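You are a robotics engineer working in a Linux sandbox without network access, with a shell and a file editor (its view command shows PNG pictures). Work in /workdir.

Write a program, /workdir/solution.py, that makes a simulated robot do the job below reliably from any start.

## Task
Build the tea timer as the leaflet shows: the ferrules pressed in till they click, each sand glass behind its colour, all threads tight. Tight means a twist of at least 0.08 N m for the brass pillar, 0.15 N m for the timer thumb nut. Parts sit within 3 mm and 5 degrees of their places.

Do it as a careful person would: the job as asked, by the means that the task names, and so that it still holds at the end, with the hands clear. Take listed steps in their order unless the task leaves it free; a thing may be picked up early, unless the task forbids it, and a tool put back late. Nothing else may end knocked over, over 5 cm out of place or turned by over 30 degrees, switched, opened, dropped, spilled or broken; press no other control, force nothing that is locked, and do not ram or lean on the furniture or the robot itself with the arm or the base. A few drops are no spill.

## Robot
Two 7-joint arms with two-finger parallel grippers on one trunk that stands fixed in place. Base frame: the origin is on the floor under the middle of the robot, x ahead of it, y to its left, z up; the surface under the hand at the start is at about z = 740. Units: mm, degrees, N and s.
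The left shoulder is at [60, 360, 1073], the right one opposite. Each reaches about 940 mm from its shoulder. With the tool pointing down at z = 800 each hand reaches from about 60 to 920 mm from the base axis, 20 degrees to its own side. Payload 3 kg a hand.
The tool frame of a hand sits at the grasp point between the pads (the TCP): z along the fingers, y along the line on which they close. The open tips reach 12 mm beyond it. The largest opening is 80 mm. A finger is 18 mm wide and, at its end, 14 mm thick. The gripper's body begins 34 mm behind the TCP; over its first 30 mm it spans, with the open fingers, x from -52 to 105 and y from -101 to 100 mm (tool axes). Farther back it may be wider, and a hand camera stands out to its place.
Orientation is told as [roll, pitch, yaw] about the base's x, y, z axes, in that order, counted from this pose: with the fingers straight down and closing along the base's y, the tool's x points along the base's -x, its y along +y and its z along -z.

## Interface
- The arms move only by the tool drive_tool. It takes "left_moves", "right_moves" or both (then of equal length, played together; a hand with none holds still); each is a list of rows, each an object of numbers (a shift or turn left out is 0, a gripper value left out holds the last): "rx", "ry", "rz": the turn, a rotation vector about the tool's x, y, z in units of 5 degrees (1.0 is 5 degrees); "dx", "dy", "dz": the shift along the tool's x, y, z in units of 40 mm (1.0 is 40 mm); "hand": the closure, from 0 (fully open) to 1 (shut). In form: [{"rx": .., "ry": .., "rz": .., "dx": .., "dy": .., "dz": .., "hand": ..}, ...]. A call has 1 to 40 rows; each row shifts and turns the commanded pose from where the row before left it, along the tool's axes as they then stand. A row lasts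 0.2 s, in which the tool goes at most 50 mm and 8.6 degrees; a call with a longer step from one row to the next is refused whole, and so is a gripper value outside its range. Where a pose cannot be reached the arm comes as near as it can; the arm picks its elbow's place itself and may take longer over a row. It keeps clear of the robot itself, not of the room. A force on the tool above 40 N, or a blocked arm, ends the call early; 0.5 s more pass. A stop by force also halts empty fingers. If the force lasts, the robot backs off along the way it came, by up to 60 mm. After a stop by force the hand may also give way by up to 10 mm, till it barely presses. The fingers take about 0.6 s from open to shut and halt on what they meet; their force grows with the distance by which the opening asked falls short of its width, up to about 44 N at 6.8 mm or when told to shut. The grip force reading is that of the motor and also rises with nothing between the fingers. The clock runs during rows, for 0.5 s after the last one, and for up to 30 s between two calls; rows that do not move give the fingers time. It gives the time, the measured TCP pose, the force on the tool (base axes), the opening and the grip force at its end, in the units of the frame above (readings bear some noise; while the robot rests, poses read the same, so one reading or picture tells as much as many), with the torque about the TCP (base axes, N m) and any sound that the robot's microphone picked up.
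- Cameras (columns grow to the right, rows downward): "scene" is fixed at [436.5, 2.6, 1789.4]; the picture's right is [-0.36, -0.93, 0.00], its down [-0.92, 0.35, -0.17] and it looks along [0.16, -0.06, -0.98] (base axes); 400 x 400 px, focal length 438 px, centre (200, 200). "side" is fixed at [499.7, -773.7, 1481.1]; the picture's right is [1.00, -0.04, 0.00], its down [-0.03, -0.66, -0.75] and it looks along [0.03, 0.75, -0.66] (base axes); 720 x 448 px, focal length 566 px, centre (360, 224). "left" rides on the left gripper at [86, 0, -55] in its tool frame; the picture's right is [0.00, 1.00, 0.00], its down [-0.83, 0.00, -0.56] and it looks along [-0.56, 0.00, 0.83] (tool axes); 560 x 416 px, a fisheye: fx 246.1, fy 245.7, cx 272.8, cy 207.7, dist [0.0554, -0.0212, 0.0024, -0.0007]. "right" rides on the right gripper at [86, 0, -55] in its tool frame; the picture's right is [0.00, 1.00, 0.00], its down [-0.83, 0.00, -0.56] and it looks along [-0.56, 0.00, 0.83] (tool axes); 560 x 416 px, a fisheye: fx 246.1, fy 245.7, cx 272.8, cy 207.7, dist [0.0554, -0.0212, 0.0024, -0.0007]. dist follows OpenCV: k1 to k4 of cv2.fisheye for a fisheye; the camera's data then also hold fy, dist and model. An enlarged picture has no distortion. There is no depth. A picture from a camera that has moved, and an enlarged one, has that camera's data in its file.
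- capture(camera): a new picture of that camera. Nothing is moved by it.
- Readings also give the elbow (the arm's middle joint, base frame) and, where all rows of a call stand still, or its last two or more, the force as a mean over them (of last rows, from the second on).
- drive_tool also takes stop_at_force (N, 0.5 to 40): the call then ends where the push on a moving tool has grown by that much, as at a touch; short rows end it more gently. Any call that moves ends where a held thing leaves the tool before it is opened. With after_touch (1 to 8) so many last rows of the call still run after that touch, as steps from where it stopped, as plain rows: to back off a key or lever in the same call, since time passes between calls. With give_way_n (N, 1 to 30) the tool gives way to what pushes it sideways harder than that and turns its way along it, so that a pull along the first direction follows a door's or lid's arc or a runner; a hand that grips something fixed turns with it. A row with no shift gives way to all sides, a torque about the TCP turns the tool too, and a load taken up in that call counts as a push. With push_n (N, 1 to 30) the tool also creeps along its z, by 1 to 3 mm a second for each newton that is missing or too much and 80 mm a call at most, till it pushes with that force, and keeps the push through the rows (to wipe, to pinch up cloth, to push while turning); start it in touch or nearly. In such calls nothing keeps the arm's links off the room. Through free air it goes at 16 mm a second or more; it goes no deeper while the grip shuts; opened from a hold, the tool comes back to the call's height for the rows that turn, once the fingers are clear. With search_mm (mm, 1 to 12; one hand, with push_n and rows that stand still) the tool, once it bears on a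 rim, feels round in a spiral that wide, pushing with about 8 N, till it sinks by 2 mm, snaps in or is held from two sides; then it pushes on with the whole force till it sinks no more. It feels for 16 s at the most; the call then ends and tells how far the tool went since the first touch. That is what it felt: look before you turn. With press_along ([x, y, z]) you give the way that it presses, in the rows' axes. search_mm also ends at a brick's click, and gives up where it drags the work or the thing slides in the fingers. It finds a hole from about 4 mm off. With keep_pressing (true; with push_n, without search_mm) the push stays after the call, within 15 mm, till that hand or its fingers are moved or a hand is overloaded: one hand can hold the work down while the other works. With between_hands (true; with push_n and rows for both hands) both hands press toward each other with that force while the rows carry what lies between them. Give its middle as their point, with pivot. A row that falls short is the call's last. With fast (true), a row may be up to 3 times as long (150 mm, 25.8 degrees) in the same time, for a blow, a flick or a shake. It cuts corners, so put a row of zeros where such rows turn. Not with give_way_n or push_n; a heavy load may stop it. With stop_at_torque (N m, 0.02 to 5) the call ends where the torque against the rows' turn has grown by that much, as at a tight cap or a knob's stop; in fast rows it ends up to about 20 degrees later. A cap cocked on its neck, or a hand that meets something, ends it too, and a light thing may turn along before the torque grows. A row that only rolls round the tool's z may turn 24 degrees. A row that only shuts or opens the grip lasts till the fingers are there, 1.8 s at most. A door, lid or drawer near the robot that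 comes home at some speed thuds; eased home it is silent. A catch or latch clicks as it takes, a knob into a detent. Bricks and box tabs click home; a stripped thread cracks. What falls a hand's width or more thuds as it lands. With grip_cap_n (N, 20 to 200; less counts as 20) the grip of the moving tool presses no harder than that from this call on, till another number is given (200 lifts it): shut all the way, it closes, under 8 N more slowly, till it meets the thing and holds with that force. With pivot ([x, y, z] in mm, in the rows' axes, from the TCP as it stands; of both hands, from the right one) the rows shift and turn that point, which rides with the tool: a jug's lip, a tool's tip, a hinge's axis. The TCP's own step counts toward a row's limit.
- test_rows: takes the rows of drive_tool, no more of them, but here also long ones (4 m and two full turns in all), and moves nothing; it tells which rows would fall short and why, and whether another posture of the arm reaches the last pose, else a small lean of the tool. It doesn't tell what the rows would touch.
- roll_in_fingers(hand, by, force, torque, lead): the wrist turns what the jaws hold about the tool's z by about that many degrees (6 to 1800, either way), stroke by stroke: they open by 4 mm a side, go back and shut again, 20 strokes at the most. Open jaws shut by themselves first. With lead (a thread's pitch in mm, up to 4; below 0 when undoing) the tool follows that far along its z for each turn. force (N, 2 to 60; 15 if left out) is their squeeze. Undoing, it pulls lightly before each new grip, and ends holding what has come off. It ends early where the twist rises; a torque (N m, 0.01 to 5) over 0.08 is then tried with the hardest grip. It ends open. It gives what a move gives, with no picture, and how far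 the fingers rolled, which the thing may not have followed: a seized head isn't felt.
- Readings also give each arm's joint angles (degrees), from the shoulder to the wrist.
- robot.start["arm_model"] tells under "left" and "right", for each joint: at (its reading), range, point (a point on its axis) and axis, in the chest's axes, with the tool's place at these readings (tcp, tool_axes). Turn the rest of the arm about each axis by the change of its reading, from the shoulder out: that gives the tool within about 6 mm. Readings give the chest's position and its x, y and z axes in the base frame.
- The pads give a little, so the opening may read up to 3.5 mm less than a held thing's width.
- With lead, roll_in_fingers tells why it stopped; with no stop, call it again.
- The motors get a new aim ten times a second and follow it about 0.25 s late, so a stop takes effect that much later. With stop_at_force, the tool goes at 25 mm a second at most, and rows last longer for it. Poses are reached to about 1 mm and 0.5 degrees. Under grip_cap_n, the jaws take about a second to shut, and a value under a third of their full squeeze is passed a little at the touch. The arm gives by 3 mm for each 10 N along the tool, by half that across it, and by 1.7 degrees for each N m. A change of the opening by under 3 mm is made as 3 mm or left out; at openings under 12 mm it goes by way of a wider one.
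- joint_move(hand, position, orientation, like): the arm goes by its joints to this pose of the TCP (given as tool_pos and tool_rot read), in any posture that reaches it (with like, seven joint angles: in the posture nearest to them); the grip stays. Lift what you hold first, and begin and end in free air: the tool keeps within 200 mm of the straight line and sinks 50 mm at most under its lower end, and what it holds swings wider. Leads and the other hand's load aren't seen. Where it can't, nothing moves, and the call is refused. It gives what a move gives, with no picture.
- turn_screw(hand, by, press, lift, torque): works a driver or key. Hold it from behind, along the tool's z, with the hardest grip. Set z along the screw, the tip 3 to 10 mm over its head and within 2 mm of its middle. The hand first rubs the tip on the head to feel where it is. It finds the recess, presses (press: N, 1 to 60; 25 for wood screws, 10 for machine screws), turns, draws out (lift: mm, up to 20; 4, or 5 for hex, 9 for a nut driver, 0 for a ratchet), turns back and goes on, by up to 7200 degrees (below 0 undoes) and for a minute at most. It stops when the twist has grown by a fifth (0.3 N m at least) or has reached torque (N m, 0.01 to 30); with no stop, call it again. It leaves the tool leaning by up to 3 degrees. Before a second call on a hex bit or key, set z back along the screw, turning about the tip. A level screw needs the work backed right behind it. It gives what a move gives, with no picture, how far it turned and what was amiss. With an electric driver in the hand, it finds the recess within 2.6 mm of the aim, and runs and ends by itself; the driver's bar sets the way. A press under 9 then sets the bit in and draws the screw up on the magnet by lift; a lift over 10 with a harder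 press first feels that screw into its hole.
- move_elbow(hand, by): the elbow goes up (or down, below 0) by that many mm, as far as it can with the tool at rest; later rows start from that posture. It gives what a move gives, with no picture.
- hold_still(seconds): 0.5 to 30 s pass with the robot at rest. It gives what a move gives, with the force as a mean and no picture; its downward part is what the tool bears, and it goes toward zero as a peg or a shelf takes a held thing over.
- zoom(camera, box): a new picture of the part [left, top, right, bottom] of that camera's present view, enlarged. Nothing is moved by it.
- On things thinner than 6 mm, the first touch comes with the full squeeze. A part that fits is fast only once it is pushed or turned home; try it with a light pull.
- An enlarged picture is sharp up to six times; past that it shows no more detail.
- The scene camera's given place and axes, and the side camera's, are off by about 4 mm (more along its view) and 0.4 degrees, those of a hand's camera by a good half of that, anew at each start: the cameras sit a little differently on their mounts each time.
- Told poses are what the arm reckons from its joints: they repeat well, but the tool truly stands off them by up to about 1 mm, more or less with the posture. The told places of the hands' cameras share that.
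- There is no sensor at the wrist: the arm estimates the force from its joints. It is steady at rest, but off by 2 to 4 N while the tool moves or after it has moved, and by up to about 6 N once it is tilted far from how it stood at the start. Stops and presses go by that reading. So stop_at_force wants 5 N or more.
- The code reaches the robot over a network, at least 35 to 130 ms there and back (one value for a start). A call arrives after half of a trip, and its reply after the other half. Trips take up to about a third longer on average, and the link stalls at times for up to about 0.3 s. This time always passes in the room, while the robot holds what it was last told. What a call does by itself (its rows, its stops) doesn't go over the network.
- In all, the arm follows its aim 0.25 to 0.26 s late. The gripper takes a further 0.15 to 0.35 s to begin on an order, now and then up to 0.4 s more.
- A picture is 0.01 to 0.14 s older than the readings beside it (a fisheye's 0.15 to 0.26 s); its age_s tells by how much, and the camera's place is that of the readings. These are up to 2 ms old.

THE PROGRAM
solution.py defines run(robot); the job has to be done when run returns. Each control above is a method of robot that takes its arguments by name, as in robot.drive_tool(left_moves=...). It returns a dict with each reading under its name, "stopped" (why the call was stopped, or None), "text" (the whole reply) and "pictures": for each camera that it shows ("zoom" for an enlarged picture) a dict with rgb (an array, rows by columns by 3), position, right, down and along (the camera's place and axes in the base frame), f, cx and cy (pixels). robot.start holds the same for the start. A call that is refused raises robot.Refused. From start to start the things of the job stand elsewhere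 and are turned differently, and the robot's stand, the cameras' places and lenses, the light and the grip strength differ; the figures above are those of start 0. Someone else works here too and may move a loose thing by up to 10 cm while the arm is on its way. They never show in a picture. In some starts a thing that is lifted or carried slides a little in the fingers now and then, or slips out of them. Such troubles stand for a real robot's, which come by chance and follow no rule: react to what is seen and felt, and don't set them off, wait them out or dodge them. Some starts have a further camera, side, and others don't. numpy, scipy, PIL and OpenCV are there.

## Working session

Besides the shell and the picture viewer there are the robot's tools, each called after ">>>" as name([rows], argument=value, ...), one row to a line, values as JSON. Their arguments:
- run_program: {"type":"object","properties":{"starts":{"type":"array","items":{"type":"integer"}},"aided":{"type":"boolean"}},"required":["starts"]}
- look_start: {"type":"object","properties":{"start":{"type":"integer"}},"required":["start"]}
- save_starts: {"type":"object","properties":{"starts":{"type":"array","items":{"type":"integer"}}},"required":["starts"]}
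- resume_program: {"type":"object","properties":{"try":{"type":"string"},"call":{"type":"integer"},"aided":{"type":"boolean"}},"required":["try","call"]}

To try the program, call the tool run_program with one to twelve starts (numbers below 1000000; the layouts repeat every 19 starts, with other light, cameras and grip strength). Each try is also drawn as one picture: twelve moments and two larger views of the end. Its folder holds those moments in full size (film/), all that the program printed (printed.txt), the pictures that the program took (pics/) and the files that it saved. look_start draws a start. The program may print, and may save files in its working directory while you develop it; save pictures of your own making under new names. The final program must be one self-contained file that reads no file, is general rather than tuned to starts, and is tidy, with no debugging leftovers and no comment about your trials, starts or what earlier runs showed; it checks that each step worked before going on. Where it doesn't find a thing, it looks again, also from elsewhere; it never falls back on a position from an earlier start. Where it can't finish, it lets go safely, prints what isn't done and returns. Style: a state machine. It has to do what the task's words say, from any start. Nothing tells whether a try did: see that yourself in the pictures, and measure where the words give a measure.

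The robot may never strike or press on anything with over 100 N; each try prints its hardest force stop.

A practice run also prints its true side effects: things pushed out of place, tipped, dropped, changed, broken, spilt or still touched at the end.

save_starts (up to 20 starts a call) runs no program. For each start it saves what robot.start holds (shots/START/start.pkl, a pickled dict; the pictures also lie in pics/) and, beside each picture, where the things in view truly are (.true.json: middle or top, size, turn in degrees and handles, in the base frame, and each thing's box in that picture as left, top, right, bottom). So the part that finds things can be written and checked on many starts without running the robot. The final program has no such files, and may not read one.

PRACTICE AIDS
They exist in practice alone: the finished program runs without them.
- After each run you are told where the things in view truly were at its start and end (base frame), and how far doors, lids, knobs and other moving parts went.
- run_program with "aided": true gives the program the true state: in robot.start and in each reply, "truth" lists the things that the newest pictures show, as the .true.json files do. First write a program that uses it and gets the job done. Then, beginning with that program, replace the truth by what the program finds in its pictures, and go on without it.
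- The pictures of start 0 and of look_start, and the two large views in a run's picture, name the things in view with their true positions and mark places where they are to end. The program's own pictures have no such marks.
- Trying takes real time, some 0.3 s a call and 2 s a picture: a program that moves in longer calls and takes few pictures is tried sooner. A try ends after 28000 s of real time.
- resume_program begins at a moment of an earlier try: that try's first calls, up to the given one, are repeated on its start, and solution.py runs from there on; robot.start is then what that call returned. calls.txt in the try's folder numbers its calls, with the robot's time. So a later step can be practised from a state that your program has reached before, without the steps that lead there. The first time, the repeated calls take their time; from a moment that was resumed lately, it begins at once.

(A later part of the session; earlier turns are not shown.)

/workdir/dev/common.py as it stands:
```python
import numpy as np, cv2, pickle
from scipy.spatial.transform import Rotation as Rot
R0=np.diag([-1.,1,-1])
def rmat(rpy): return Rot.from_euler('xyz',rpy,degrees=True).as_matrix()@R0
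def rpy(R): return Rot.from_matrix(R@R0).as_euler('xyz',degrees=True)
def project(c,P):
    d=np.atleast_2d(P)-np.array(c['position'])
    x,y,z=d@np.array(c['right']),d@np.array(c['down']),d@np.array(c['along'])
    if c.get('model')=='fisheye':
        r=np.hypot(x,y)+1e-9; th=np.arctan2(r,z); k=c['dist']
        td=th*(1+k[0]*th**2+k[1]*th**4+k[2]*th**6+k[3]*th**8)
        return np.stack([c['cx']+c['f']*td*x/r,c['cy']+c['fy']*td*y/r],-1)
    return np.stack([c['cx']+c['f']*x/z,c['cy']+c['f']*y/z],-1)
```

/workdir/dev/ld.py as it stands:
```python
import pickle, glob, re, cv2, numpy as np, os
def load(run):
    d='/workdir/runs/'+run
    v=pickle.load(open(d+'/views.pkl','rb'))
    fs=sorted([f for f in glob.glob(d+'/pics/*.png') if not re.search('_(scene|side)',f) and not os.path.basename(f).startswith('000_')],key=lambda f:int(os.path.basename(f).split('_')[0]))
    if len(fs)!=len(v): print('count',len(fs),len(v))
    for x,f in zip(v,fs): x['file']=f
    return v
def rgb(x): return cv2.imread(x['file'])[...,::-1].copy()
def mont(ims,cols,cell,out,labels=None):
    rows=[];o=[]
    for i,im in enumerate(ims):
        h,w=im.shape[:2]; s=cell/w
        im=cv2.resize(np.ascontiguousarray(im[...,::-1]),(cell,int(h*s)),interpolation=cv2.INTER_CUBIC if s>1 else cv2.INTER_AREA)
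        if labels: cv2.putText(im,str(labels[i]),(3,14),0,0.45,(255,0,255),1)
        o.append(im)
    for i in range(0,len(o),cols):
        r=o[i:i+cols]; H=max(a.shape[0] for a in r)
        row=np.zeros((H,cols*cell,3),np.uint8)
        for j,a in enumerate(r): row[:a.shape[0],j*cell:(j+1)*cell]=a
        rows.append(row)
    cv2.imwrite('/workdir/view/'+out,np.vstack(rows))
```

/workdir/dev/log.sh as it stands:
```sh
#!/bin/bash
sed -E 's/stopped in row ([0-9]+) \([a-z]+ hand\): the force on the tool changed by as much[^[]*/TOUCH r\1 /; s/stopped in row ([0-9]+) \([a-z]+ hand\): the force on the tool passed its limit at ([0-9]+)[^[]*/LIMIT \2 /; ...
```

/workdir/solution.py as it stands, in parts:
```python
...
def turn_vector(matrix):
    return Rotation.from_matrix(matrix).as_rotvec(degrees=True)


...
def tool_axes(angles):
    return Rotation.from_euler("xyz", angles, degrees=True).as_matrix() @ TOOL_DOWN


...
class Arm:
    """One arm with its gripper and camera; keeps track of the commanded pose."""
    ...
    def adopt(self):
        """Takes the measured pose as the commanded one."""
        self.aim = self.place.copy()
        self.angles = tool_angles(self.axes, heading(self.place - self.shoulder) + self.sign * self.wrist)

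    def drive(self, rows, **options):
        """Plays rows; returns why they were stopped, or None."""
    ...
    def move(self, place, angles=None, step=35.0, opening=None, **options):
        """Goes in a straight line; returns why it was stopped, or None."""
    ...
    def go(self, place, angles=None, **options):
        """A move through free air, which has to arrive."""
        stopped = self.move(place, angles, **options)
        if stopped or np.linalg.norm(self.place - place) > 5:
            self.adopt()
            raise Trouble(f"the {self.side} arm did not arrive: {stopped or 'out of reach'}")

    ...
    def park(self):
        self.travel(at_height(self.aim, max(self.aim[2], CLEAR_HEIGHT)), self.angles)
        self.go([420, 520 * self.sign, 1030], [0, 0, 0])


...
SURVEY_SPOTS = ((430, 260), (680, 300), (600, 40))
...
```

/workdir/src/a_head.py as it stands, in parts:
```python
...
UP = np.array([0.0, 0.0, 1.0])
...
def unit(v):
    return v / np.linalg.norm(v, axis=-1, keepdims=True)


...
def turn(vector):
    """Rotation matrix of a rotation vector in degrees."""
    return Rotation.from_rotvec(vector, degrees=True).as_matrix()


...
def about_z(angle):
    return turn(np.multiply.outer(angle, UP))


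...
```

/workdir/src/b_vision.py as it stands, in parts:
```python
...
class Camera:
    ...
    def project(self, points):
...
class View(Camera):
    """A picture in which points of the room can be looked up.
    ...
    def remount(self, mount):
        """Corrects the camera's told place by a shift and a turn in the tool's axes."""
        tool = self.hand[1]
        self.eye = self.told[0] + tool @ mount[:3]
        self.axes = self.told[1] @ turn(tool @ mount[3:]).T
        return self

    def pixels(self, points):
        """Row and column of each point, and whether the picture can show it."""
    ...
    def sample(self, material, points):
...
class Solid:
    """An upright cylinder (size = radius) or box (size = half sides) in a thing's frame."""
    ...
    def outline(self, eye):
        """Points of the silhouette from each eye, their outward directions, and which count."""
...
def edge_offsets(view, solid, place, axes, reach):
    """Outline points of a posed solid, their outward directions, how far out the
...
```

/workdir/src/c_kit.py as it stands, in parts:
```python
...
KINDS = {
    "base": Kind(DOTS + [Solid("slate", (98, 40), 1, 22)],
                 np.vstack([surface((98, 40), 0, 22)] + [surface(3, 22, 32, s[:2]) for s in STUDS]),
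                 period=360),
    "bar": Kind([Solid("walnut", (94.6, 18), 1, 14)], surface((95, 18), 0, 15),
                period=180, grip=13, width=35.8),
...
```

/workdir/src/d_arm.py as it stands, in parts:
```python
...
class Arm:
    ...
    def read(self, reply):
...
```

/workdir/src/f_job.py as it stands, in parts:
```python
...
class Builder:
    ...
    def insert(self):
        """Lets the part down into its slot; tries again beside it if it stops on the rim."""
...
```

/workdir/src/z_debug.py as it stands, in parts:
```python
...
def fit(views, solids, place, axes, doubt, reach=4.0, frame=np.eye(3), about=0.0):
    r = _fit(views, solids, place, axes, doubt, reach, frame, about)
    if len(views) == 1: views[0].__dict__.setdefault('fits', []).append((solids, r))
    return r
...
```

View /workdir/view/a.png

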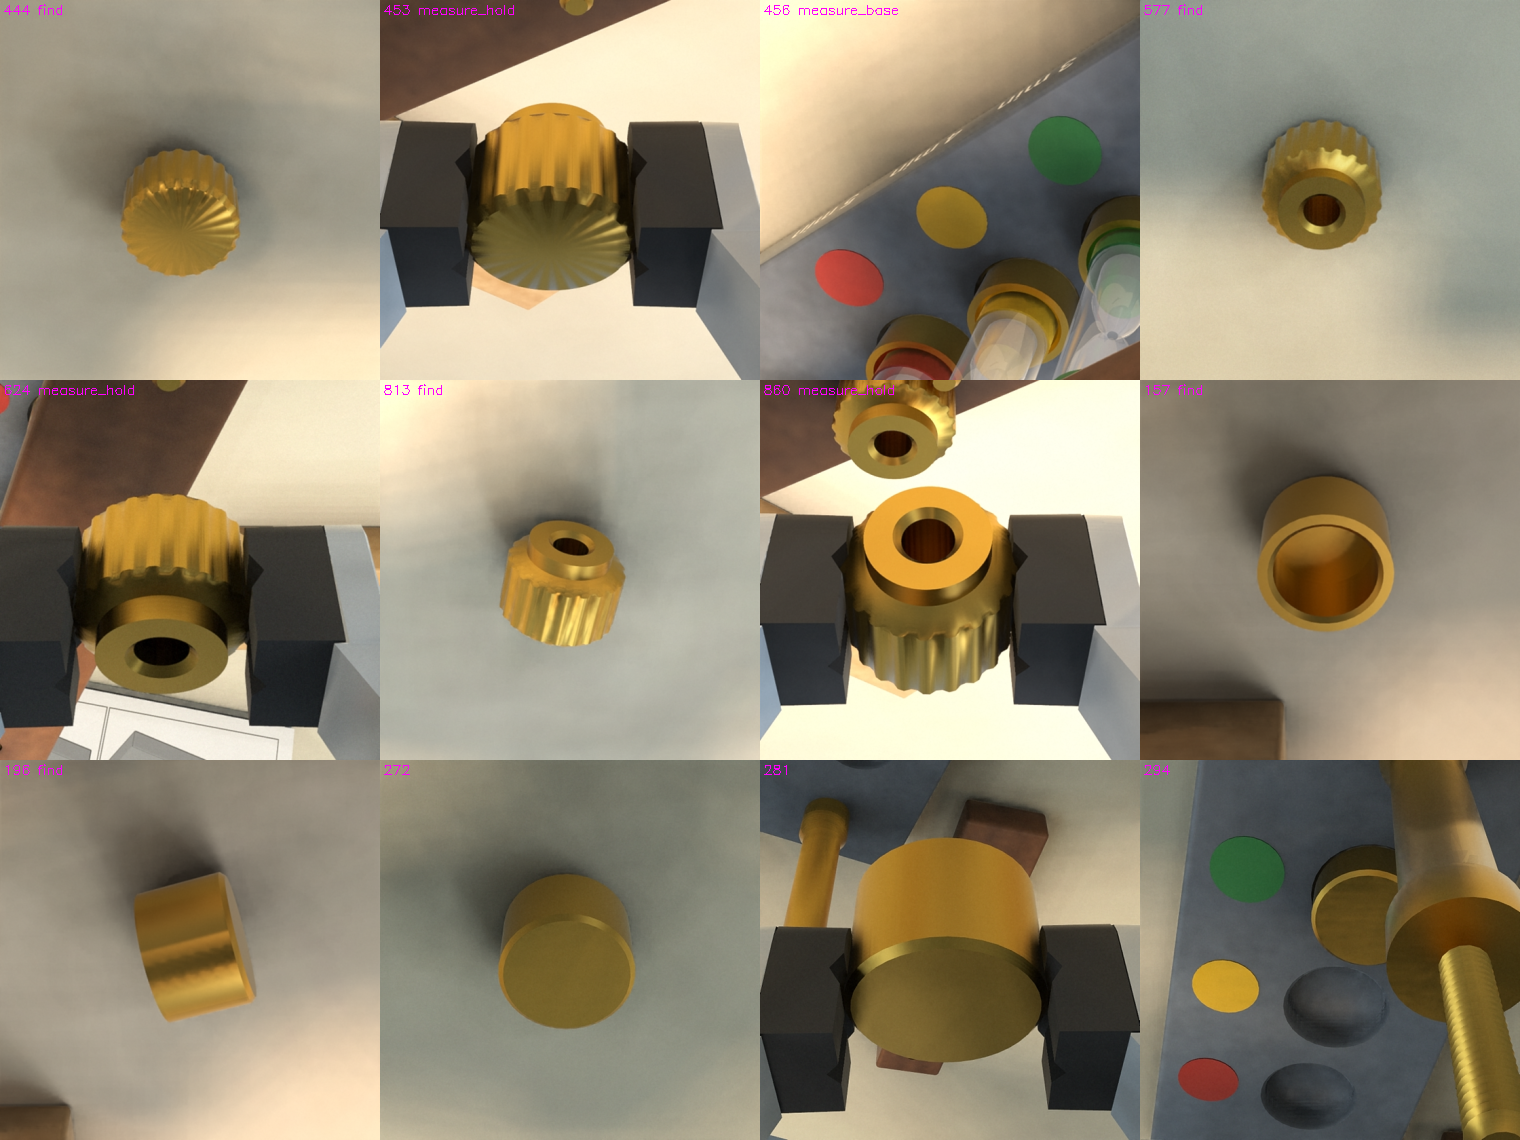

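```bash
cd /workdir; cat > dev/sol.py <<'E'
import sys, glob
sys.path.insert(0,'/workdir/dev')
from ld import *
for _f in sorted(glob.glob('/workdir/src/[a-f]_*.py')): exec(compile(open(_f).read(),_f,'exec'))
np.set_printoptions(precision=2, suppress=True, linewidth=200)
def view_of(x):
    return View(dict(x['pic'],rgb=rgb(x)),x['white'],x['hand']).remount(x['mount'])
def overlay(im,v,solids,place,axes,col=(0,255,255)):
    for s in solids:
        p,o,c=s.outline(((v.eye-place)@axes)[None]); p=p[c]@axes.T+place
        sh=v.pixels(p)[2]
        for u,k in zip(v.project(p),sh): cv2.circle(im,(int(u[0]),int(u[1])),3,col if k else (255,0,0),-1)
    return im
E
python - <<'E'
exec(open('dev/sol.py').read())
v=load('013_start8'); s=[x for x in v if x['n'] in (453,465,730,179)]
ims=[]
for x in s:
    w=view_of(x); w.sample('brass',np.zeros((1,3))); print(w.white, rgb(x)[250,500], rgb(x)[500,280], rgb(x)[370,250])
    sol,(p,a,sc)=x['fits'][0]
    ims+=[overlay(rgb(x),w,[Solid(**q) for q in sol],p,a),np.repeat((w.maps['brass']*255).astype('uint8')[...,None],3,2)]
mont(ims,4,380,'a.png')
E
```

```text
[5.27 0.18 0.08] [55 53 46] [243 238 227] [52 27  2]
[5.48 0.18 0.08] [160 155 146] [245 226 197] [111  97  49]
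[5.48 0.18 0.08] [176 170 159] [254 250 219] [108  94  45]
[5.27 0.18 0.08] [180 168 144] [235 228 220] [69 56 21]
```

View /workdir/view/a.png

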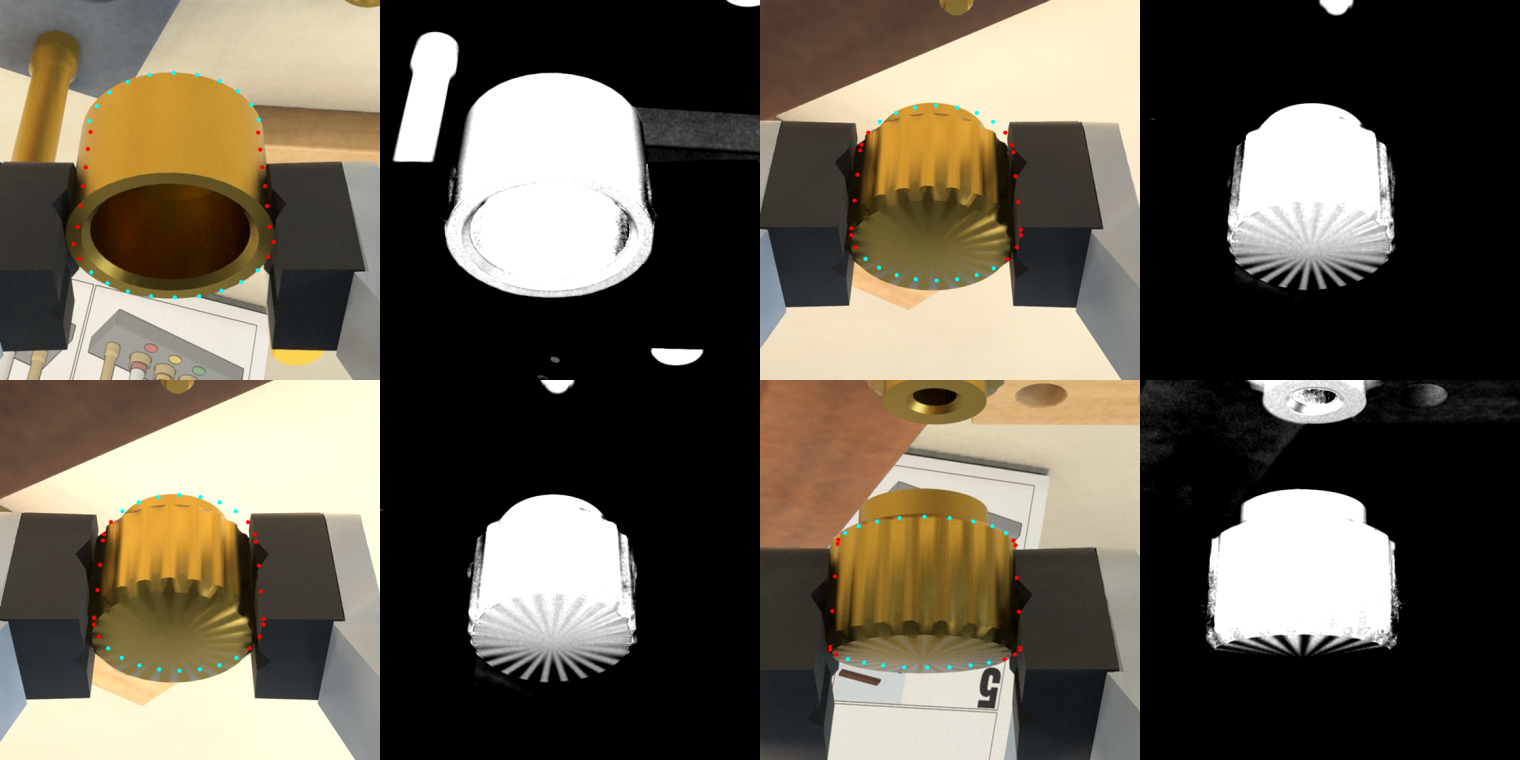

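```bash
cd /workdir; tail -5 runs/013_start17/printed.txt | cut -c1-300; tail -4 runs/013_start17/calls.txt; tail -3 runs/013_start8/calls.txt; grep -n 'END' runs/013_start8/printed.txt; ls -la --time-style=full-iso runs/013_start*/printed.txt runs/013_start*/solution.py runs/013_start*/film.png; grep -l search_mm dev/*.py runs/*/solution.py; cat dev/kin.py | head -60; dev/log.sh 013_start17 | sed -n 1,8p | cut -c1-200; sed -n '48,56p' runs/013_start17/calls.txt; sed -n '124,136p' runs/013_start8/calls.txt >/dev/null; sed -n '100,106p' runs/013_start8/calls.txt
```

```text
   #680 1476s inspect: -> PRESS right [731.91 -85.95 753.44] tilt 0.1 sc0.96,0.96,0.46,0.46,0.14
      #684 1484 drive p[731.7, -85.8, 784.7] F[-1.1, -0.8, 4.1] gap 0.0  stopped in row 14 (right hand): the force on the tool changed by as much as was asked; the commanded pose now  
      #686 1489 drive p[733.5, -86.9, 784.7] F[-1.0, -1.5, 3.4] gap 0.3  stopped in row 13 (right hand): the force on the tool passed its limit at 40 N (the readings are from after th 
      #688 1492 drive p[733.1, -86.3, 785.0] F[-0.7, 0.2, 0.8] gap 0.0  stopped in row 6 (right hand): the force on the tool passed its limit at 42 N (the readings are from after the 
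press: the ferrule did not click
715 1527.3 s drive_tool
716 1527.4 s capture
717 1528.1 s drive_tool
718 1532.2 s drive_tool
1044 1816.7 s drive_tool
1045 1817.5 s drive_tool
1046 1818.3 s drive_tool
257:END t=1818 troubles 15 undone 2
-rw-r--r-- 1 agent agent 1140824 1970-01-01 00:00:00.000000000 +0000 runs/013_start1/film.png
-rw-r--r-- 1 agent agent    6702 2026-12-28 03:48:32.251454996 +0000 runs/013_start1/printed.txt
-rw-r--r-- 1 agent agent   56940 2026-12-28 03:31:43.194408457 +0000 runs/013_start1/solution.py
-rw-r--r-- 1 agent agent 1058482 1970-01-01 00:00:00.000000000 +0000 runs/013_start17/film.png
-rw-r--r-- 1 agent agent   16209 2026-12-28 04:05:38.296233980 +0000 runs/013_start17/printed.txt
-rw-r--r-- 1 agent agent   56940 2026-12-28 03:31:42.426118120 +0000 runs/013_start17/solution.py
-rw-r--r-- 1 agent agent 1157674 1970-01-01 00:00:00.000000000 +0000 runs/013_start5/film.png
-rw-r--r-- 1 agent agent    8502 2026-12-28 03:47:36.579457496 +0000 runs/013_start5/printed.txt
-rw-r--r-- 1 agent agent   56940 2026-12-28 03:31:41.773939818 +0000 runs/013_start5/solution.py
-rw-r--r-- 1 agent agent 1089103 1970-01-01 00:00:00.000000000 +0000 runs/013_start8/film.png
-rw-r--r-- 1 agent agent   30615 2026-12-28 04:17:05.151378072 +0000 runs/013_start8/printed.txt
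-rw-r--r-- 1 agent agent   56940 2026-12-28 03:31:41.554912558 +0000 runs/013_start8/solution.py
dev/e1.py
runs/005_start15/solution.py
import numpy as np, pickle
from common import *
def rotvec(w):
    t=np.linalg.norm(w)
    if t<1e-12: return np.eye(3)
    k=w/t; K=np.array([[0,-k[2],k[1]],[k[2],0,-k[0]],[-k[1],k[0],0]])
    return np.eye(3)+np.sin(t)*K+(1-np.cos(t))*K@K
class Kin:
    def __init__(s,start,side):
        m=start['arm_model'][side]
        C=np.array(start['chest axes']).T; o=np.array(start['chest position'])
        s.at=np.array(m['at']); s.lo,s.hi=np.array(m['range']).T
        s.pt=np.array(m['point'])@C.T+o; s.ax=np.array(m['axis'])@C.T
        s.ax/=np.linalg.norm(s.ax,axis=1,keepdims=True)
        s.tcp=C@m['tcp']+o; s.R=C@np.array(m['tool_axes']).T
    def fk(s,q):
        R=np.eye(3); t=np.zeros(3); A=[];P=[]
        for a,p,d in zip(s.ax,s.pt,np.radians(q-s.at)):
            A.append(R@a);P.append(R@p+t)
            Q=rotvec(a*d); t=t+R@(p-Q@p); R=R@Q
        return R@s.tcp+t,R@s.R,np.array(A),np.array(P)
    def ik(s,p,R,q0,it=100):
        q=np.array(q0,float)
        for _ in range(it):
            pp,RR,A,P=s.fk(q)
            e=np.r_[p-pp,300*Rot.from_matrix(R@RR.T).as_rotvec()]
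            if np.linalg.norm(e)<.3: return q
            J=np.vstack([np.cross(A,pp-P).T,300*A.T])
            dq=np.degrees(J.T@np.linalg.solve(J@J.T+100*np.eye(6),e))
            q=np.clip(q+dq*min(1,15/np.abs(dq).max()),s.lo,s.hi)
        return None
if __name__=='__main__':
    st=pickle.load(open('/workdir/shots/8/start.pkl','rb'))
    k=Kin(st,'right')
    print(k.fk(np.array([26.7, 52.5, -2.4, 79.1, 2.6, 48.5, 23.4]))[:2], k.R)
    for tilt in (0,15,30,45):
      for z in (752,780,830,880,920,980,1050):
        q=np.array([0,30,0,100,0,50,0.]); 
        for r in range(500,1100,5):
            q2=k.ik(np.array([60+r,-360,z]),rmat([0,-tilt,0]),q)
            if q2 is None: break
            q=q2
        qq=np.array([0,30,0,100,0,50,0.]); 
        for r2 in range(500,0,-5):
            q2=k.ik(np.array([60+r2,-360,z]),rmat([0,-tilt,0]),qq)
            if q2 is None: break
            qq=q2
        print(tilt,z,r-5,q.round(),r2+5,qq.round())
 #27 34s survey: base(769,-51) bar(550,-198) pilla(790,-296) pilla(822,-224) ferru(661,186) ferru(563,104) ferru(584,275) green(821,130) red g(843,180) yello(795,80) nut(546,-63) nut(699,79) board(810
 calib [-1.01 -0.11 1.53 -0.4 -0.1 0. ] rms 0.24 [769.19 -49.43] -171.7 TRUE[770.0, -50.0] z740.0 yaw-172.0 tilt0
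 #50 84s base: [769.21 -49.41] -172.19 sc0.66,0.66 TRUE[770.0, -50.0] z740.0 yaw-172.0 tilt0
move_base: the right arm did not arrive: out of reach
 #84 131s survey: base(767,-50) bar(552,-196) pilla(791,-294) pilla(823,-221) ferru(661,187) ferru(563,105) ferru(585,277) green(820,132) red g(841,181) yello(795,81) nut(547,-62) nut(699,81) board(81
 #88 156s base: [767.28 -49.24] -172.54 sc0.70,0.70 TRUE[768.0, -50.0] z740.0 yaw-172.0 tilt0
 #125 210s survey: base(695,-85) bar(552,-196) pilla(791,-294) pilla(824,-221) ferru(585,274) ferru(661,186) ferru(565,104) green(821,129) red g(844,180) yello(798,80) nut(700,80) nut(548,-62) board(8
 #125 210s choose: pillar -78.0 right cost 2 yaw 25 tilt -0
48 82.9 s drive_tool
49 83.7 s drive_tool
50 83.7 s zoom
51 86.0 s drive_tool
52 88.7 s drive_tool
53 89.5 s drive_tool
54 91.3 s drive_tool
55 92.5 s drive_tool
56 94.5 s drive_tool
100 260.3 s drive_tool
101 261.7 s drive_tool
102 262.7 s drive_tool
103 263.5 s drive_tool
104 268.3 s drive_tool
105 269.7 s drive_tool
106 270.5 s drive_tool
```

```bash
cd /workdir; grep -n -B6 -A6 search_mm dev/e1.py | cut -c1-200 | head -50; grep -i -n 'search\|felt\|spiral' runs/005_start15/printed.txt | cut -c1-400 | head; free -m; cat /sys/fs/cgroup/memory.max /sys/fs/cgroup/memory.events 2>/dev/null; python - <<'E'
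import pickle
st=pickle.load(open('/workdir/shots/8/start.pkl','rb'))
print(st['arm_model']['left']['range'], st['arm_model']['right']['range'])
E
```

```text
16-    R.go(stud+[0,0,858],0,log='near',step=20)
17-    R.go(stud+[0,0,858],0,log='near',step=20)
18-    show(zoom_at(robot,'left',stud+[0,0,775],21),'pillar')
19-    zoom_at(robot,'right',stud+[0,0,775],25)
20-    R.go(stud+[0,0,840],0,log='touch',step=1,stop_at_force=6)
21-    show(zoom_at(robot,'left',stud+[0,0,775],21),'pillar')
22:    R.drive([{}]*5,log='search',push_n=8,search_mm=4)
23-    show(zoom_at(robot,'left',stud+[0,0,775],21),'pillar')
24-    for i in range(3):
25-        r=R.take(robot.roll_in_fingers(hand='right',by=1440,force=20,torque=0.12,lead=1.0),'roll')
26-        r=zoom_at(robot,'left',stud+[0,0,775],21); show(r,'pillar'); show(r,'base')
27-    R.grip(40,log='open')
28-    R.go(stud+[0,0,950],0,log='over')
22:34.9 r search: p[583.6  -2.2 847.9] o[ 0.1 -0.1  0. ] F[7.6 4.3 5.8] T[-0.05 -0.02  0.06] gap 17.4 gf 34.0 q7 38.0 stop=None ["right joints allow a turn about the tool's z of: [120.0, -280.0]", 'the right tool went since the first touch: [3.5, -7.2, 0.1]']
               total        used        free      shared  buff/cache   available
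Mem:            3987         325        3546          13         334        3662
Swap:              0           0           0
[[-164.0, 164.0], [-99.0, 99.0], [-164.0, 164.0], [6.0, 174.0], [-164.0, 164.0], [-33.0, 179.0], [-209.0, 119.0]] [[-164.0, 164.0], [-99.0, 99.0], [-164.0, 164.0], [6.0, 174.0], [-164.0, 164.0], [-33.0, 179.0], [-209.0, 119.0]]
```

```bash
cd /workdir; cat > dev/x1.py <<'E'

def run(robot):
    np.set_printoptions(precision=1, suppress=True, linewidth=200)
    R, L = Arm(robot, 'right'), Arm(robot, 'left')
    rd = Arm.read
    def read(self, reply):
        self.last = reply
        return rd(self, reply)
    Arm.read = read
    def show(a, tag):
        print(tag, a.last['time'], a.place - a.aim, a.last[a.side + '_joint angles'], a.last['stopped'], [l for l in a.last['text'].splitlines() if not l.startswith(('left_', 'right_', 'time', 'chest'))])
    for a in (R, L): a.park()
    for x, y in SURVEY_SPOTS: L.go([x, y, 1010], [0, 0, 0])
    L.park(); show(L, 'park')
    L.move([505, -101, 960], [0, 0, -41]); show(L, 'move')
    L.drive([{}]); show(L, 'wait')
    L.drive([{}]); show(L, 'wait')
    def rows(a, place, angles, n):
        path = zip(np.linspace(a.aim, place, n + 1), tool_axes(np.linspace(a.angles, angles, n + 1)))
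        out = []
        for (p0, r0), (p1, r1) in itertools.pairwise(path):
            values = np.r_[(p1 - p0) @ r0 / 40, turn_vector(r0.T @ r1) / 5]
            out.append(dict(zip(("dx", "dy", "dz", "rx", "ry", "rz"), values.tolist())))
        return out
    for p, an in (([505, -101, 760], [0, 50, -41]), ([900, -101, 760], [0, 0, -41]), ([505, -101, 760], [0, -50, 49]), ([505, -101, 760], [0, 0, 130])):
        r = robot.test_rows(left_moves=rows(L, p, an, 3))
        print({k: v for k, v in r.items() if not k.startswith(('left_', 'right_', 'chest'))})
    for p in ([400, -200, 915], [400, 0, 915], [330, 100, 915], [450, -280, 915]):
        L.move(p, [0, 0, -41]); show(L, 'move %s' % p); L.drive([{}]); show(L, 'wait'); L.adopt()
    L.park()
    R.move([458, 169, 915], [0, 0, 100]); show(R, 'move'); R.drive([{}]); show(R, 'wait')
E
cat src/[a-f]_*.py dev/x1.py > solution.py
```

```text
(no output)
```

>>> run_program(starts=[1], aided=true)

```text
start 1: the program ran to its end; ended at 49 s after 28 calls; force stops 0; side effects: none; picture: runs/014_start1/film.png
truly, at the start (base frame, mm): timer base middle [505.0, -101.0, 756.0], turned 0.0 degrees; green sand glass middle [734.0, 99.0, 791.0], turned -100.0 degrees; yellow sand glass middle [725.0, 45.0, 791.0], turned -100.0 degrees; red sand glass middle [743.0, 153.0, 791.0], turned -100.0 degrees; walnut bar middle [749.0, -89.0, 747.0], turned -178.0 degrees; brass pillar middle [763.0, -234.0, 804.0], turned -88.0 degrees; timer thumb nut middle [637.0, -164.0, 748.0], turned 90.0 degrees; brass pillar middle [766.0, -314.0, 804.0], turned -88.0 degrees; timer thumb nut middle [513.0, -310.0, 748.0], turned 158.0 degrees; brass ferrule middle [672.0, -24.0, 749.0], turned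 -133.0 degrees; brass ferrule middle [542.0, 140.0, 749.0], turned -169.0 degrees; brass ferrule middle [653.0, 276.0, 749.0], turned -87.0 degrees; glass holder middle [734.0, 99.0, 752.0], turned -100.0 degrees; pillar board middle [764.0, -274.0, 750.0], turned -88.0 degrees
truly, at the end (base frame, mm): timer base middle [505.0, -101.0, 756.0], turned 0.0 degrees; green sand glass middle [734.0, 99.0, 791.0], turned -100.0 degrees; yellow sand glass middle [725.0, 45.0, 791.0], turned -100.0 degrees; red sand glass middle [743.0, 153.0, 791.0], turned -100.0 degrees; walnut bar middle [749.0, -89.0, 747.0], turned -178.0 degrees; brass pillar middle [763.0, -234.0, 804.0], turned -88.0 degrees; timer thumb nut middle [637.0, -164.0, 748.0], turned 90.0 degrees; brass pillar middle [766.0, -314.0, 804.0], turned -88.0 degrees; timer thumb nut middle [513.0, -310.0, 748.0], turned 158.0 degrees; brass ferrule middle [672.0, -24.0, 749.0], turned -133.0 degrees; brass ferrule middle [542.0, 140.0, 749.0], turned -169.0 degrees; brass ferrule middle [653.0, 276.0, 749.0], turned -87.0 degrees; glass holder middle [734.0, 99.0, 752.0], turned -100.0 degrees
'centre': [766.0, -314.0, 804.0], 'size': [18.0, 18.0, 108.0], 'yaw': -88.0, 'tilt': 0, 'foot_top_z': [750.0, 858.0]}, {'name': 'timer thumb nut', 'centre': [513.0, -310.0, 748.0], 'size': [22.0, 22.0, 17.0], 'yaw': 158.0, 'tilt': 0, 'foot_top_z': [740.0, 757.0]}, {'name': 'brass ferrule', 'centre': [672.0, -24.0, 749.0], 'size': [27.0, 27.0, 18.0], 'yaw': -133.0, 'tilt': 0, 'foot_top_z': [740.0, 758.0]}, {'name': 'brass ferrule', 'centre': [542.0, 140.0, 749.0], 'size': [27.0, 27.0, 18.0], 'yaw': -169.0, 'tilt': 0, 'foot_top_z': [740.0, 758.0]}, {'name': 'brass ferrule', 'centre': [653.0, 276.0, 749.0], 'size':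 [27.0, 27.0, 18.0], 'yaw': -87.0, 'tilt': 0, 'foot_top_z': [740.0, 758.0]}, {'name': 'glass holder', 'centre': [734.0, 99.0, 752.0], 'size': [170.0, 60.0, 24.0], 'yaw': -100.0, 'tilt': 0, 'foot_top_z': [740.0, 764.0]}, {'name': 'pillar board', 'centre': [764.0, -274.0, 750.0], 'size': [140.0, 70.0, 20.0], 'yaw': -88.0, 'tilt': 0, 'foot_top_z': [740.0, 760.0]}], 'pictures': {}}
move [400, -200, 915] 26.9 [-1.7  0.9 -1.2] [47.0, 29.0, 13.3, 102.8, -8.7, 49.2, 23.2] None ["left joints allow a turn about the tool's z of: [260.0, -130.0]"]
wait 27.7 [-1.7  1.  -0.8] [46.8, 28.9, 13.3, 102.9, -8.6, 49.1, 23.1] None ["left joints allow a turn about the tool's z of: [260.0, -130.0]"]
move [400, 0, 915] 29.4 [-0.3  0.7 -0.2] [34.3, 5.3, 12.2, 138.2, -1.8, 36.5, 6.7] None ["left joints allow a turn about the tool's z of: [220.0, -110.0]"]
wait 30.2 [ 0.  -0.1 -0.2] [34.4, 5.4, 12.2, 138.0, -2.0, 36.7, 7.0] None ["left joints allow a turn about the tool's z of: [220.0, -110.0]"]
move [330, 100, 915] 31.5 [-0.3 -0.5  0.4] [33.9, -13.5, 11.0, 160.3, 4.7, 32.8, -0.4] None ["left joints allow a turn about the tool's z of: [220.0, -160.0]"]
wait 32.3 [-0.4 -0.4  0.4] [33.9, -13.4, 11.0, 160.1, 4.6, 33.1, -0.4] None ["left joints allow a turn about the tool's z of: [220.0, -160.0]"]
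move [450, -280, 915] 35.2 [2.3 0.7 0. ] [49.9, 47.0, 12.6, 71.9, -10.5, 62.3, 22.9] None ["left joints allow a turn about the tool's z of: [250.0, -110.0]"]
wait 36.0 [1.9 0.5 0. ] [49.8, 46.8, 12.6, 72.3, -10.5, 61.9, 23.0] None ["left joints allow a turn about the tool's z of: [250.0, -110.0]"]
move 47.4 [ 1.3 -0.9 -0.6] [37.7, 30.9, 17.3, 100.3, -11.6, 50.7, -39.7] None ["right joints allow a turn about the tool's z of: [190.0, -190.0]"]
wait 48.9 [ 0.5  0.1 -0.9] [37.8, 31.0, 17.3, 100.2, -11.7, 50.6, -39.6] None ["right joints allow a turn about the tool's z of: [190.0, -190.0]"]
```

```bash
cd /workdir; sed -E "s/'truth': \[.*\], 'pictures/'pictures/" runs/014_start1/printed.txt | cut -c1-600 | head -9
```

```text
park 19.4 [-1.5 -0.1 -0.2] [-1.3, -26.1, -22.4, 149.9, -11.6, 55.0, -15.0] None ["left joints allow a turn about the tool's z of: [230.0, -190.0]"]
move 23.7 [-2.1  0.  -0.1] [36.4, 22.7, 10.8, 104.9, -5.3, 53.0, 8.4] None ["left joints allow a turn about the tool's z of: [240.0, -120.0]"]
wait 24.5 [-1.3  0.4 -0.3] [36.3, 22.6, 10.8, 105.1, -5.2, 52.8, 8.3] None ["left joints allow a turn about the tool's z of: [240.0, -120.0]"]
wait 25.2 [-1.3  0.4 -0.2] [36.3, 22.6, 10.8, 105.1, -5.2, 52.8, 8.3] None ["left joints allow a turn about the tool's z of: [240.0, -120.0]"]
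{'stopped': None, 'text': 'left hand would fall short: row 3 (row 3: the arm is stretched; short by 28.0 mm and 7.0 degrees; no clear posture reaches the last pose from here; it does with the tool turned by [-20.0, -23.0, 0.0] degrees about the base axes)', 'left hand would fall short': 'row 3 (row 3: the arm is stretched; short by 28.0 mm and 7.0 degrees; no clear posture reaches the last pose from here; it does with the tool turned by [-20.0, -23.0, 0.0] degrees about the base axes)', 'pictures': {}}
{'stopped': None, 'text': 'left hand would fall short: row 2, 3 (row 2: the arm is stretched; short by 50.0 mm and 0.0 degrees; no clear posture reaches the last pose from here)', 'left hand would fall short': 'row 2, 3 (row 2: the arm is stretched; short by 50.0 mm and 0.0 degrees; no clear posture reaches the last pose from here)', 'pictures': {}}
{'stopped': None, 'text': 'every row is in reach', 'every row is in reach': '', 'pictures': {}}
{'stopped': None, 'text': 'left hand would fall short: row 3 (row 3: joint 7 at its end (1 is at the shoulder); short by 21.0 mm and 18.0 degrees; another posture of the arm reaches the last pose)', 'left hand would fall short': 'row 3 (row 3: joint 7 at its end (1 is at the shoulder); short by 21.0 mm and 18.0 degrees; another posture of the arm reaches the last pose)', 'pictures': {}}
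move [400, -200, 915] 26.9 [-1.7  0.9 -1.2] [47.0, 29.0, 13.3, 102.8, -8.7, 49.2, 23.2] None ["left joints allow a turn about the tool's z of: [260.0, -130.0]"]
```

```bash
cd /workdir; cat > dev/n1.py <<'E'
exec(open('dev/sol.py').read())
v=load('013_start8')
def model(rs=7.5,z0=0.3,z1=3,rk=10.7,k0=5,k1=16.2):
    return [Solid('brass',rk,k0,k1),Solid('brass',rs,z0,z1,edges='low')]
ims=[]
for n,ax,z in ((444,np.eye(3),740),(721,np.eye(3),740),(577,turn([180,0,0]),757),(813,None,750.8),(453,np.eye(3),None),(730,np.eye(3),None),(624,turn([180,0,0]),None),(860,None,None)):
    x=[q for q in v if q['n']==n][0]; w=view_of(x)
    t=min([t for t in x['truth'] if 'nut' in t['name']],key=lambda t:np.linalg.norm(np.array(t['centre'])-w.hand[0]))
    c=np.array(t['centre'])
    best=None
    for a in ([ax] if ax is not None else about_z(np.arange(0,360,20.))@turn([0,90,0])):
        p=c-8.5*a[:,2]
        if z: p[2]=z
        r=fit([w],model(),p,a,[2,2,0.3 if z else 1,*([0,0] if ax is not None else [0,0]),0 if ax is not None else 10],3)
        if best is None or r[2]>best[2]: best=r
    p,a,sc=best
    out=[]
    for s in model():
        P,O,off,cl=edge_offsets(w,s,p,a,1.2)
        loc=(P-p)@a
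        for lo,hi in ((-1,s.low+.01),(s.low+.01,s.high-.01),(s.high-.01,99)):
            m=(loc[:,2]>lo)&(loc[:,2]<=hi)&(cl>0.8)
            if m.any(): out.append('%.2f(%d)'%(np.median(off[m]),m.sum()))
            else: out.append('-')
    print(n,c,(p+8.5*a[:,2]).round(1),'%.2f'%sc,out, ((p-w.hand[0])@w.hand[1]).round(1), x['hold'] and x['hold'][0])
    ims.append(overlay(rgb(x),w,model(),p,a))
mont(ims,4,380,'a.png')
E
python dev/n1.py
```

```text
444 [723. -53. 748.] [723.1 -53.8 748.5] 0.78 ['-0.14(11)', '-0.12(4)', '0.04(15)', '0.36(9)', '-', '-'] [-1.8  1.5 89.7] None
721 [823.  40. 748.] [823.7  39.1 748.6] 0.88 ['-0.22(13)', '0.16(4)', '0.07(15)', '0.08(10)', '-', '-'] [35.9  1.1 85.2] None
577 [561. 370. 748.] [562.5 369.4 748.6] 0.76 ['0.08(15)', '0.11(4)', '-0.23(12)', '0.04(8)', '-', '-'] [-1.5  1.  73.2] None
813 [458. 168. 751.] [457.9 167.2 750.8] 0.78 ['-0.03(8)', '0.21(4)', '-0.01(14)', '0.01(12)', '-', '-'] [ 9.6  4.1 77.3] None
453 [579. 106. 907.] [579. 105. 907.] 0.55 ['0.67(2)', '-', '0.00(6)', '0.01(10)', '-', '-'] [ 0.6 -0.7 13.9] [ 0.15  0.   13.87]
730 [576. 106. 907.] [575.9 105.4 907. ] 0.51 ['0.26(3)', '-', '-', '-0.01(12)', '-', '-'] [ 7.1 -0.5 16.3] [ 6.8  -0.   16.43]
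624 [577. 108. 910.] [577.4 107.  910.9] 0.63 ['0.15(1)', '-', '0.06(6)', '0.00(11)', '-', '-'] [-2.1 -1.  -1.7] [-0.82  0.   17.53]
860 [577. 105. 910.] [576.2 103.9 910.1] 0.71 ['0.36(6)', '-', '0.37(5)', '0.02(11)', '-', '-'] [11.2 -0.3  5.3] [ 0.33  0.   16.33]
```

View /workdir/view/a.png

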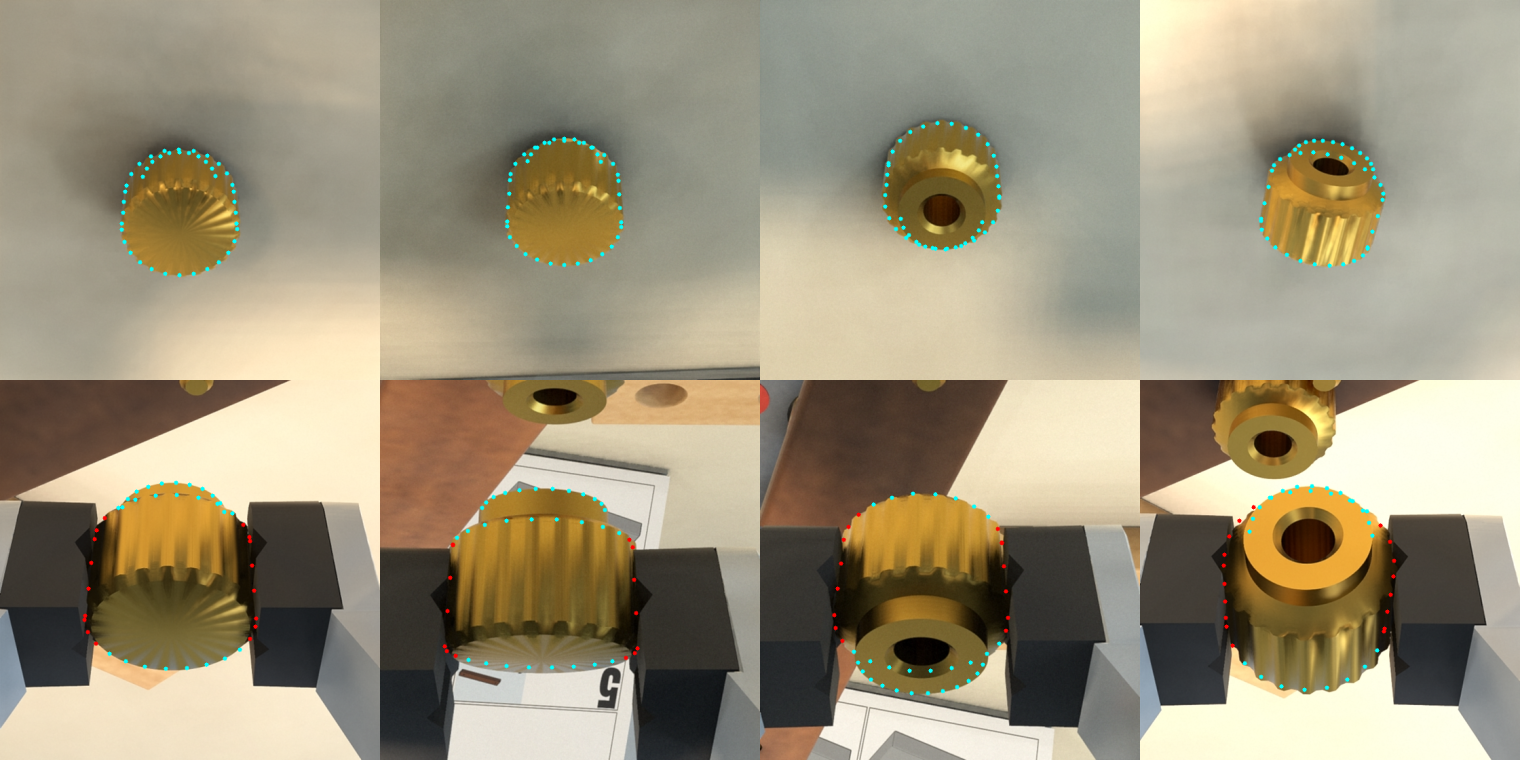

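```bash
cd /workdir; cat > dev/n2.py <<'E'
exec(open('dev/sol.py').read())
import json
NUT=[Solid('brass',10.7,5,16.2),Solid('brass',7.5,0.3,3,edges='low')]
def feat(w,c,ax,rb,rr):
    ring=about_z(np.arange(0,360,10.))[:,:,0]
    inner=np.vstack([ring*r*rb for r in (0.25,0.5,0.75)])@ax.T+c
    rim=ring*rr@ax.T+c
    ti=w.tones[w.pixels(inner)[:2]]; tr=w.tones[w.pixels(rim)[:2]]
    cos=abs(unit(w.eye-c)@ax[:,2])
    return 'cos %.2f  spreadL %.2f spreadR %.2f dark %.2f red %.2f'%(cos,np.ptp(np.percentile(ti[:,0],[10,90])),np.ptp(np.percentile(ti[:,2],[10,90])),np.median(tr[:,0])-np.percentile(ti[:,0],20),np.percentile(ti[:,2],80)-np.median(tr[:,2]))
for run in ('013_start1','013_start5','013_start8'):
    for x in load(run):
        if not x['step'] or x['step'][0] not in('ferrule','nut') or x['caller'] not in('find','measure_hold') and x['state']!='inspect': continue
        if x['n'] in range(470,577) or x['n'] in range(640,700): continue
        w=view_of(x); name=x['step'][0]
        ts=[t for t in x['truth'] if name in t['name']]
        if not ts or not x.get('fits'): continue
        t=min(ts,key=lambda t:np.linalg.norm(np.array(t['centre'])-x['fits'][-1][1][0])); c=np.array(t['centre'])
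        sol=NUT if name=='nut' else KINDS[name].sunk if x['state']=='inspect' else KINDS[name].solids; h=17 if name=='nut' else 18
        axs=[np.eye(3)] if t['tilt']<20 else [turn([180,0,0])] if t['tilt']>160 else about_z(np.arange(0,360,20.))@turn([0,90,0])
        p,a,sc=max((fit([w],sol,c-h/2*a[:,2],a,[2,2,.5,0,0,10*(len(axs)>1)],3) for a in axs),key=lambda r:r[2])
        for z,sg in((0,-1),(h,1)):
            e=p+z*a[:,2]
            if unit(w.eye-e)@a[:,2]*sg>0.2:
                print(run[4:],x['n'],x['caller'][:9],name,'tilt',t['tilt'],'end',z,'sc %.2f'%sc,feat(w,e,a,*((2.6,5.8) if name=='nut' else (10.5,12))))
for n,c in ((272,[574,66,740.]),(281,[733,-86,899.])):
    j=json.load(open(f'runs/013_start17/pics/{n}_zoom.json')); j['rgb']=cv2.imread(f'runs/013_start17/pics/{n}_zoom.png')[...,::-1]
    w=View(j,np.array([5.3,.18,.08])); p,a,sc=fit([w],KINDS['ferrule'].solids,np.array(c),np.eye(3),[4,4,.5,0,0,0],5)
    print(17,n,'closed','%.2f'%sc,feat(w,p+18*UP,a,10.5,12))
E
python dev/n2.py
```

```text
start1 120 find ferrule tilt 0 end 18 sc 0.85 cos 0.84  spreadL 0.60 spreadR 0.25 dark 0.81 red 0.37
start1 129 measure_h ferrule tilt 0 end 18 sc 0.84 cos 0.59  spreadL 0.33 spreadR 0.13 dark 1.13 red 0.44
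start1 142 measure_b ferrule tilt 0 end 18 sc 0.55 cos 0.85  spreadL 0.53 spreadR 0.21 dark 0.54 red 0.29
start1 152 measure_b ferrule tilt 0 end 18 sc 0.58 cos 0.85  spreadL 0.52 spreadR 0.20 dark 0.53 red 0.31
start1 157 find ferrule tilt 0 end 18 sc 0.80 cos 0.85  spreadL 0.68 spreadR 0.22 dark 0.93 red 0.34
start5 161 find ferrule tilt 0 end 18 sc 0.80 cos 0.84  spreadL 0.50 spreadR 0.22 dark 0.77 red 0.38
start5 170 measure_h ferrule tilt 0 end 18 sc 0.91 cos 0.57  spreadL 0.35 spreadR 0.13 dark 1.06 red 0.38
start5 182 measure_b ferrule tilt 0 end 18 sc 0.57 cos 0.85  spreadL 0.39 spreadR 0.30 dark 0.59 red 0.19
start5 194 measure_b ferrule tilt 0 end 18 sc 0.57 cos 0.85  spreadL 0.50 spreadR 0.37 dark 0.59 red 0.19
start5 199 find ferrule tilt 0 end 18 sc 0.78 cos 0.84  spreadL 0.48 spreadR 0.21 dark 0.76 red 0.36
start5 208 measure_h ferrule tilt 0 end 18 sc 0.82 cos 0.55  spreadL 0.78 spreadR 0.19 dark 0.64 red 0.39
start5 220 measure_h ferrule tilt 0 end 18 sc 0.80 cos 0.54  spreadL 0.65 spreadR 0.19 dark 0.57 red 0.38
start5 232 measure_b ferrule tilt 0 end 18 sc 0.84 cos 0.84  spreadL 0.46 spreadR 0.20 dark 0.64 red 0.34
start5 242 measure_b ferrule tilt 0 end 18 sc 0.83 cos 0.85  spreadL 0.50 spreadR 0.20 dark 0.63 red 0.33
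start8 170 find ferrule tilt 0 end 18 sc 0.78 cos 0.84  spreadL 0.74 spreadR 0.13 dark 0.41 red 0.22
start8 179 measure_h ferrule tilt 0 end 18 sc 0.81 cos 0.55  spreadL 0.34 spreadR 0.18 dark 1.09 red 0.49
start8 191 measure_b ferrule tilt 0 end 18 sc 0.56 cos 0.84  spreadL 0.72 spreadR 0.30 dark 0.58 red 0.29
start8 201 measure_b ferrule tilt 0 end 18 sc 0.56 cos 0.85  spreadL 0.81 spreadR 0.32 dark 0.62 red 0.21
start8 206 find ferrule tilt 0 end 18 sc 0.78 cos 0.84  spreadL 0.69 spreadR 0.14 dark 0.28 red 0.25
start8 215 measure_h ferrule tilt 0 end 18 sc 0.74 cos 0.56  spreadL 0.35 spreadR 0.17 dark 0.97 red 0.52
start8 227 measure_b ferrule tilt 0 end 18 sc 0.93 cos 0.85  spreadL 0.64 spreadR 0.12 dark 0.45 red 0.24
start8 239 measure_b ferrule tilt 0 end 18 sc 0.91 cos 0.84  spreadL 0.67 spreadR 0.14 dark 0.42 red 0.24
start8 244 find ferrule tilt 0 end 18 sc 0.81 cos 0.83  spreadL 0.58 spreadR 0.19 dark 0.57 red 0.26
start8 253 measure_h ferrule tilt 0 end 18 sc 0.83 cos 0.56  spreadL 0.46 spreadR 0.16 dark 0.97 red 0.45
start8 266 measure_b ferrule tilt 0 end 18 sc 0.46 cos 0.84  spreadL 0.69 spreadR 0.17 dark 0.64 red 0.20
start8 276 measure_b ferrule tilt 0 end 18 sc 0.57 cos 0.84  spreadL 0.64 spreadR 0.17 dark 0.65 red 0.20
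start8 444 find nut tilt 0 end 17 sc 0.79 cos 0.82  spreadL 0.10 spreadR 0.02 dark 0.10 red -0.01
start8 453 measure_h nut tilt 0 end 17 sc 0.55 cos 0.51  spreadL 0.11 spreadR 0.01 dark 0.10 red 0.00
start8 465 measure_h nut tilt 1 end 17 sc 0.57 cos 0.52  spreadL 0.11 spreadR 0.01 dark 0.10 red 0.00
start8 577 find nut tilt 180 end 0 sc 0.77 cos 0.83  spreadL 0.31 spreadR 0.12 dark 1.13 red 0.48
start8 615 find nut tilt 180 end 0 sc 0.77 cos 0.83  spreadL 0.23 spreadR 0.13 dark 1.11 red 0.48
start8 624 measure_h nut tilt 180 end 0 sc 0.63 cos 0.51  spreadL 1.57 spreadR 0.20 dark 2.15 red 0.16
start8 636 measure_h nut tilt 174 end 0 sc 0.36 cos 0.41  spreadL 1.11 spreadR 0.21 dark 1.68 red 0.17
start8 721 find nut tilt 0 end 17 sc 0.87 cos 0.70  spreadL 0.05 spreadR 0.02 dark 0.02 red 0.01
start8 742 measure_b nut tilt 180 end 0 sc 0.83 cos 0.80  spreadL 0.26 spreadR 0.16 dark 1.30 red 0.60
start8 813 find nut tilt 90 end 0 sc 0.78 cos 0.49  spreadL 1.64 spreadR 0.37 dark 1.56 red 0.30
start8 851 find nut tilt 90 end 0 sc 0.83 cos 0.49  spreadL 1.59 spreadR 0.39 dark 1.57 red 0.29
start8 860 measure_h nut tilt 87 end 0 sc 0.69 cos 0.79  spreadL 0.35 spreadR 0.11 dark 1.92 red 0.45
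start8 872 measure_h nut tilt 88 end 0 sc 0.69 cos 0.78  spreadL 0.34 spreadR 0.09 dark 1.91 red 0.44
17 272 closed 0.78 cos 0.84  spreadL 0.05 spreadR 0.02 dark 0.01 red -0.00
17 281 closed 0.95 cos 0.56  spreadL 0.28 spreadR 0.02 dark 0.01 red 0.01
```

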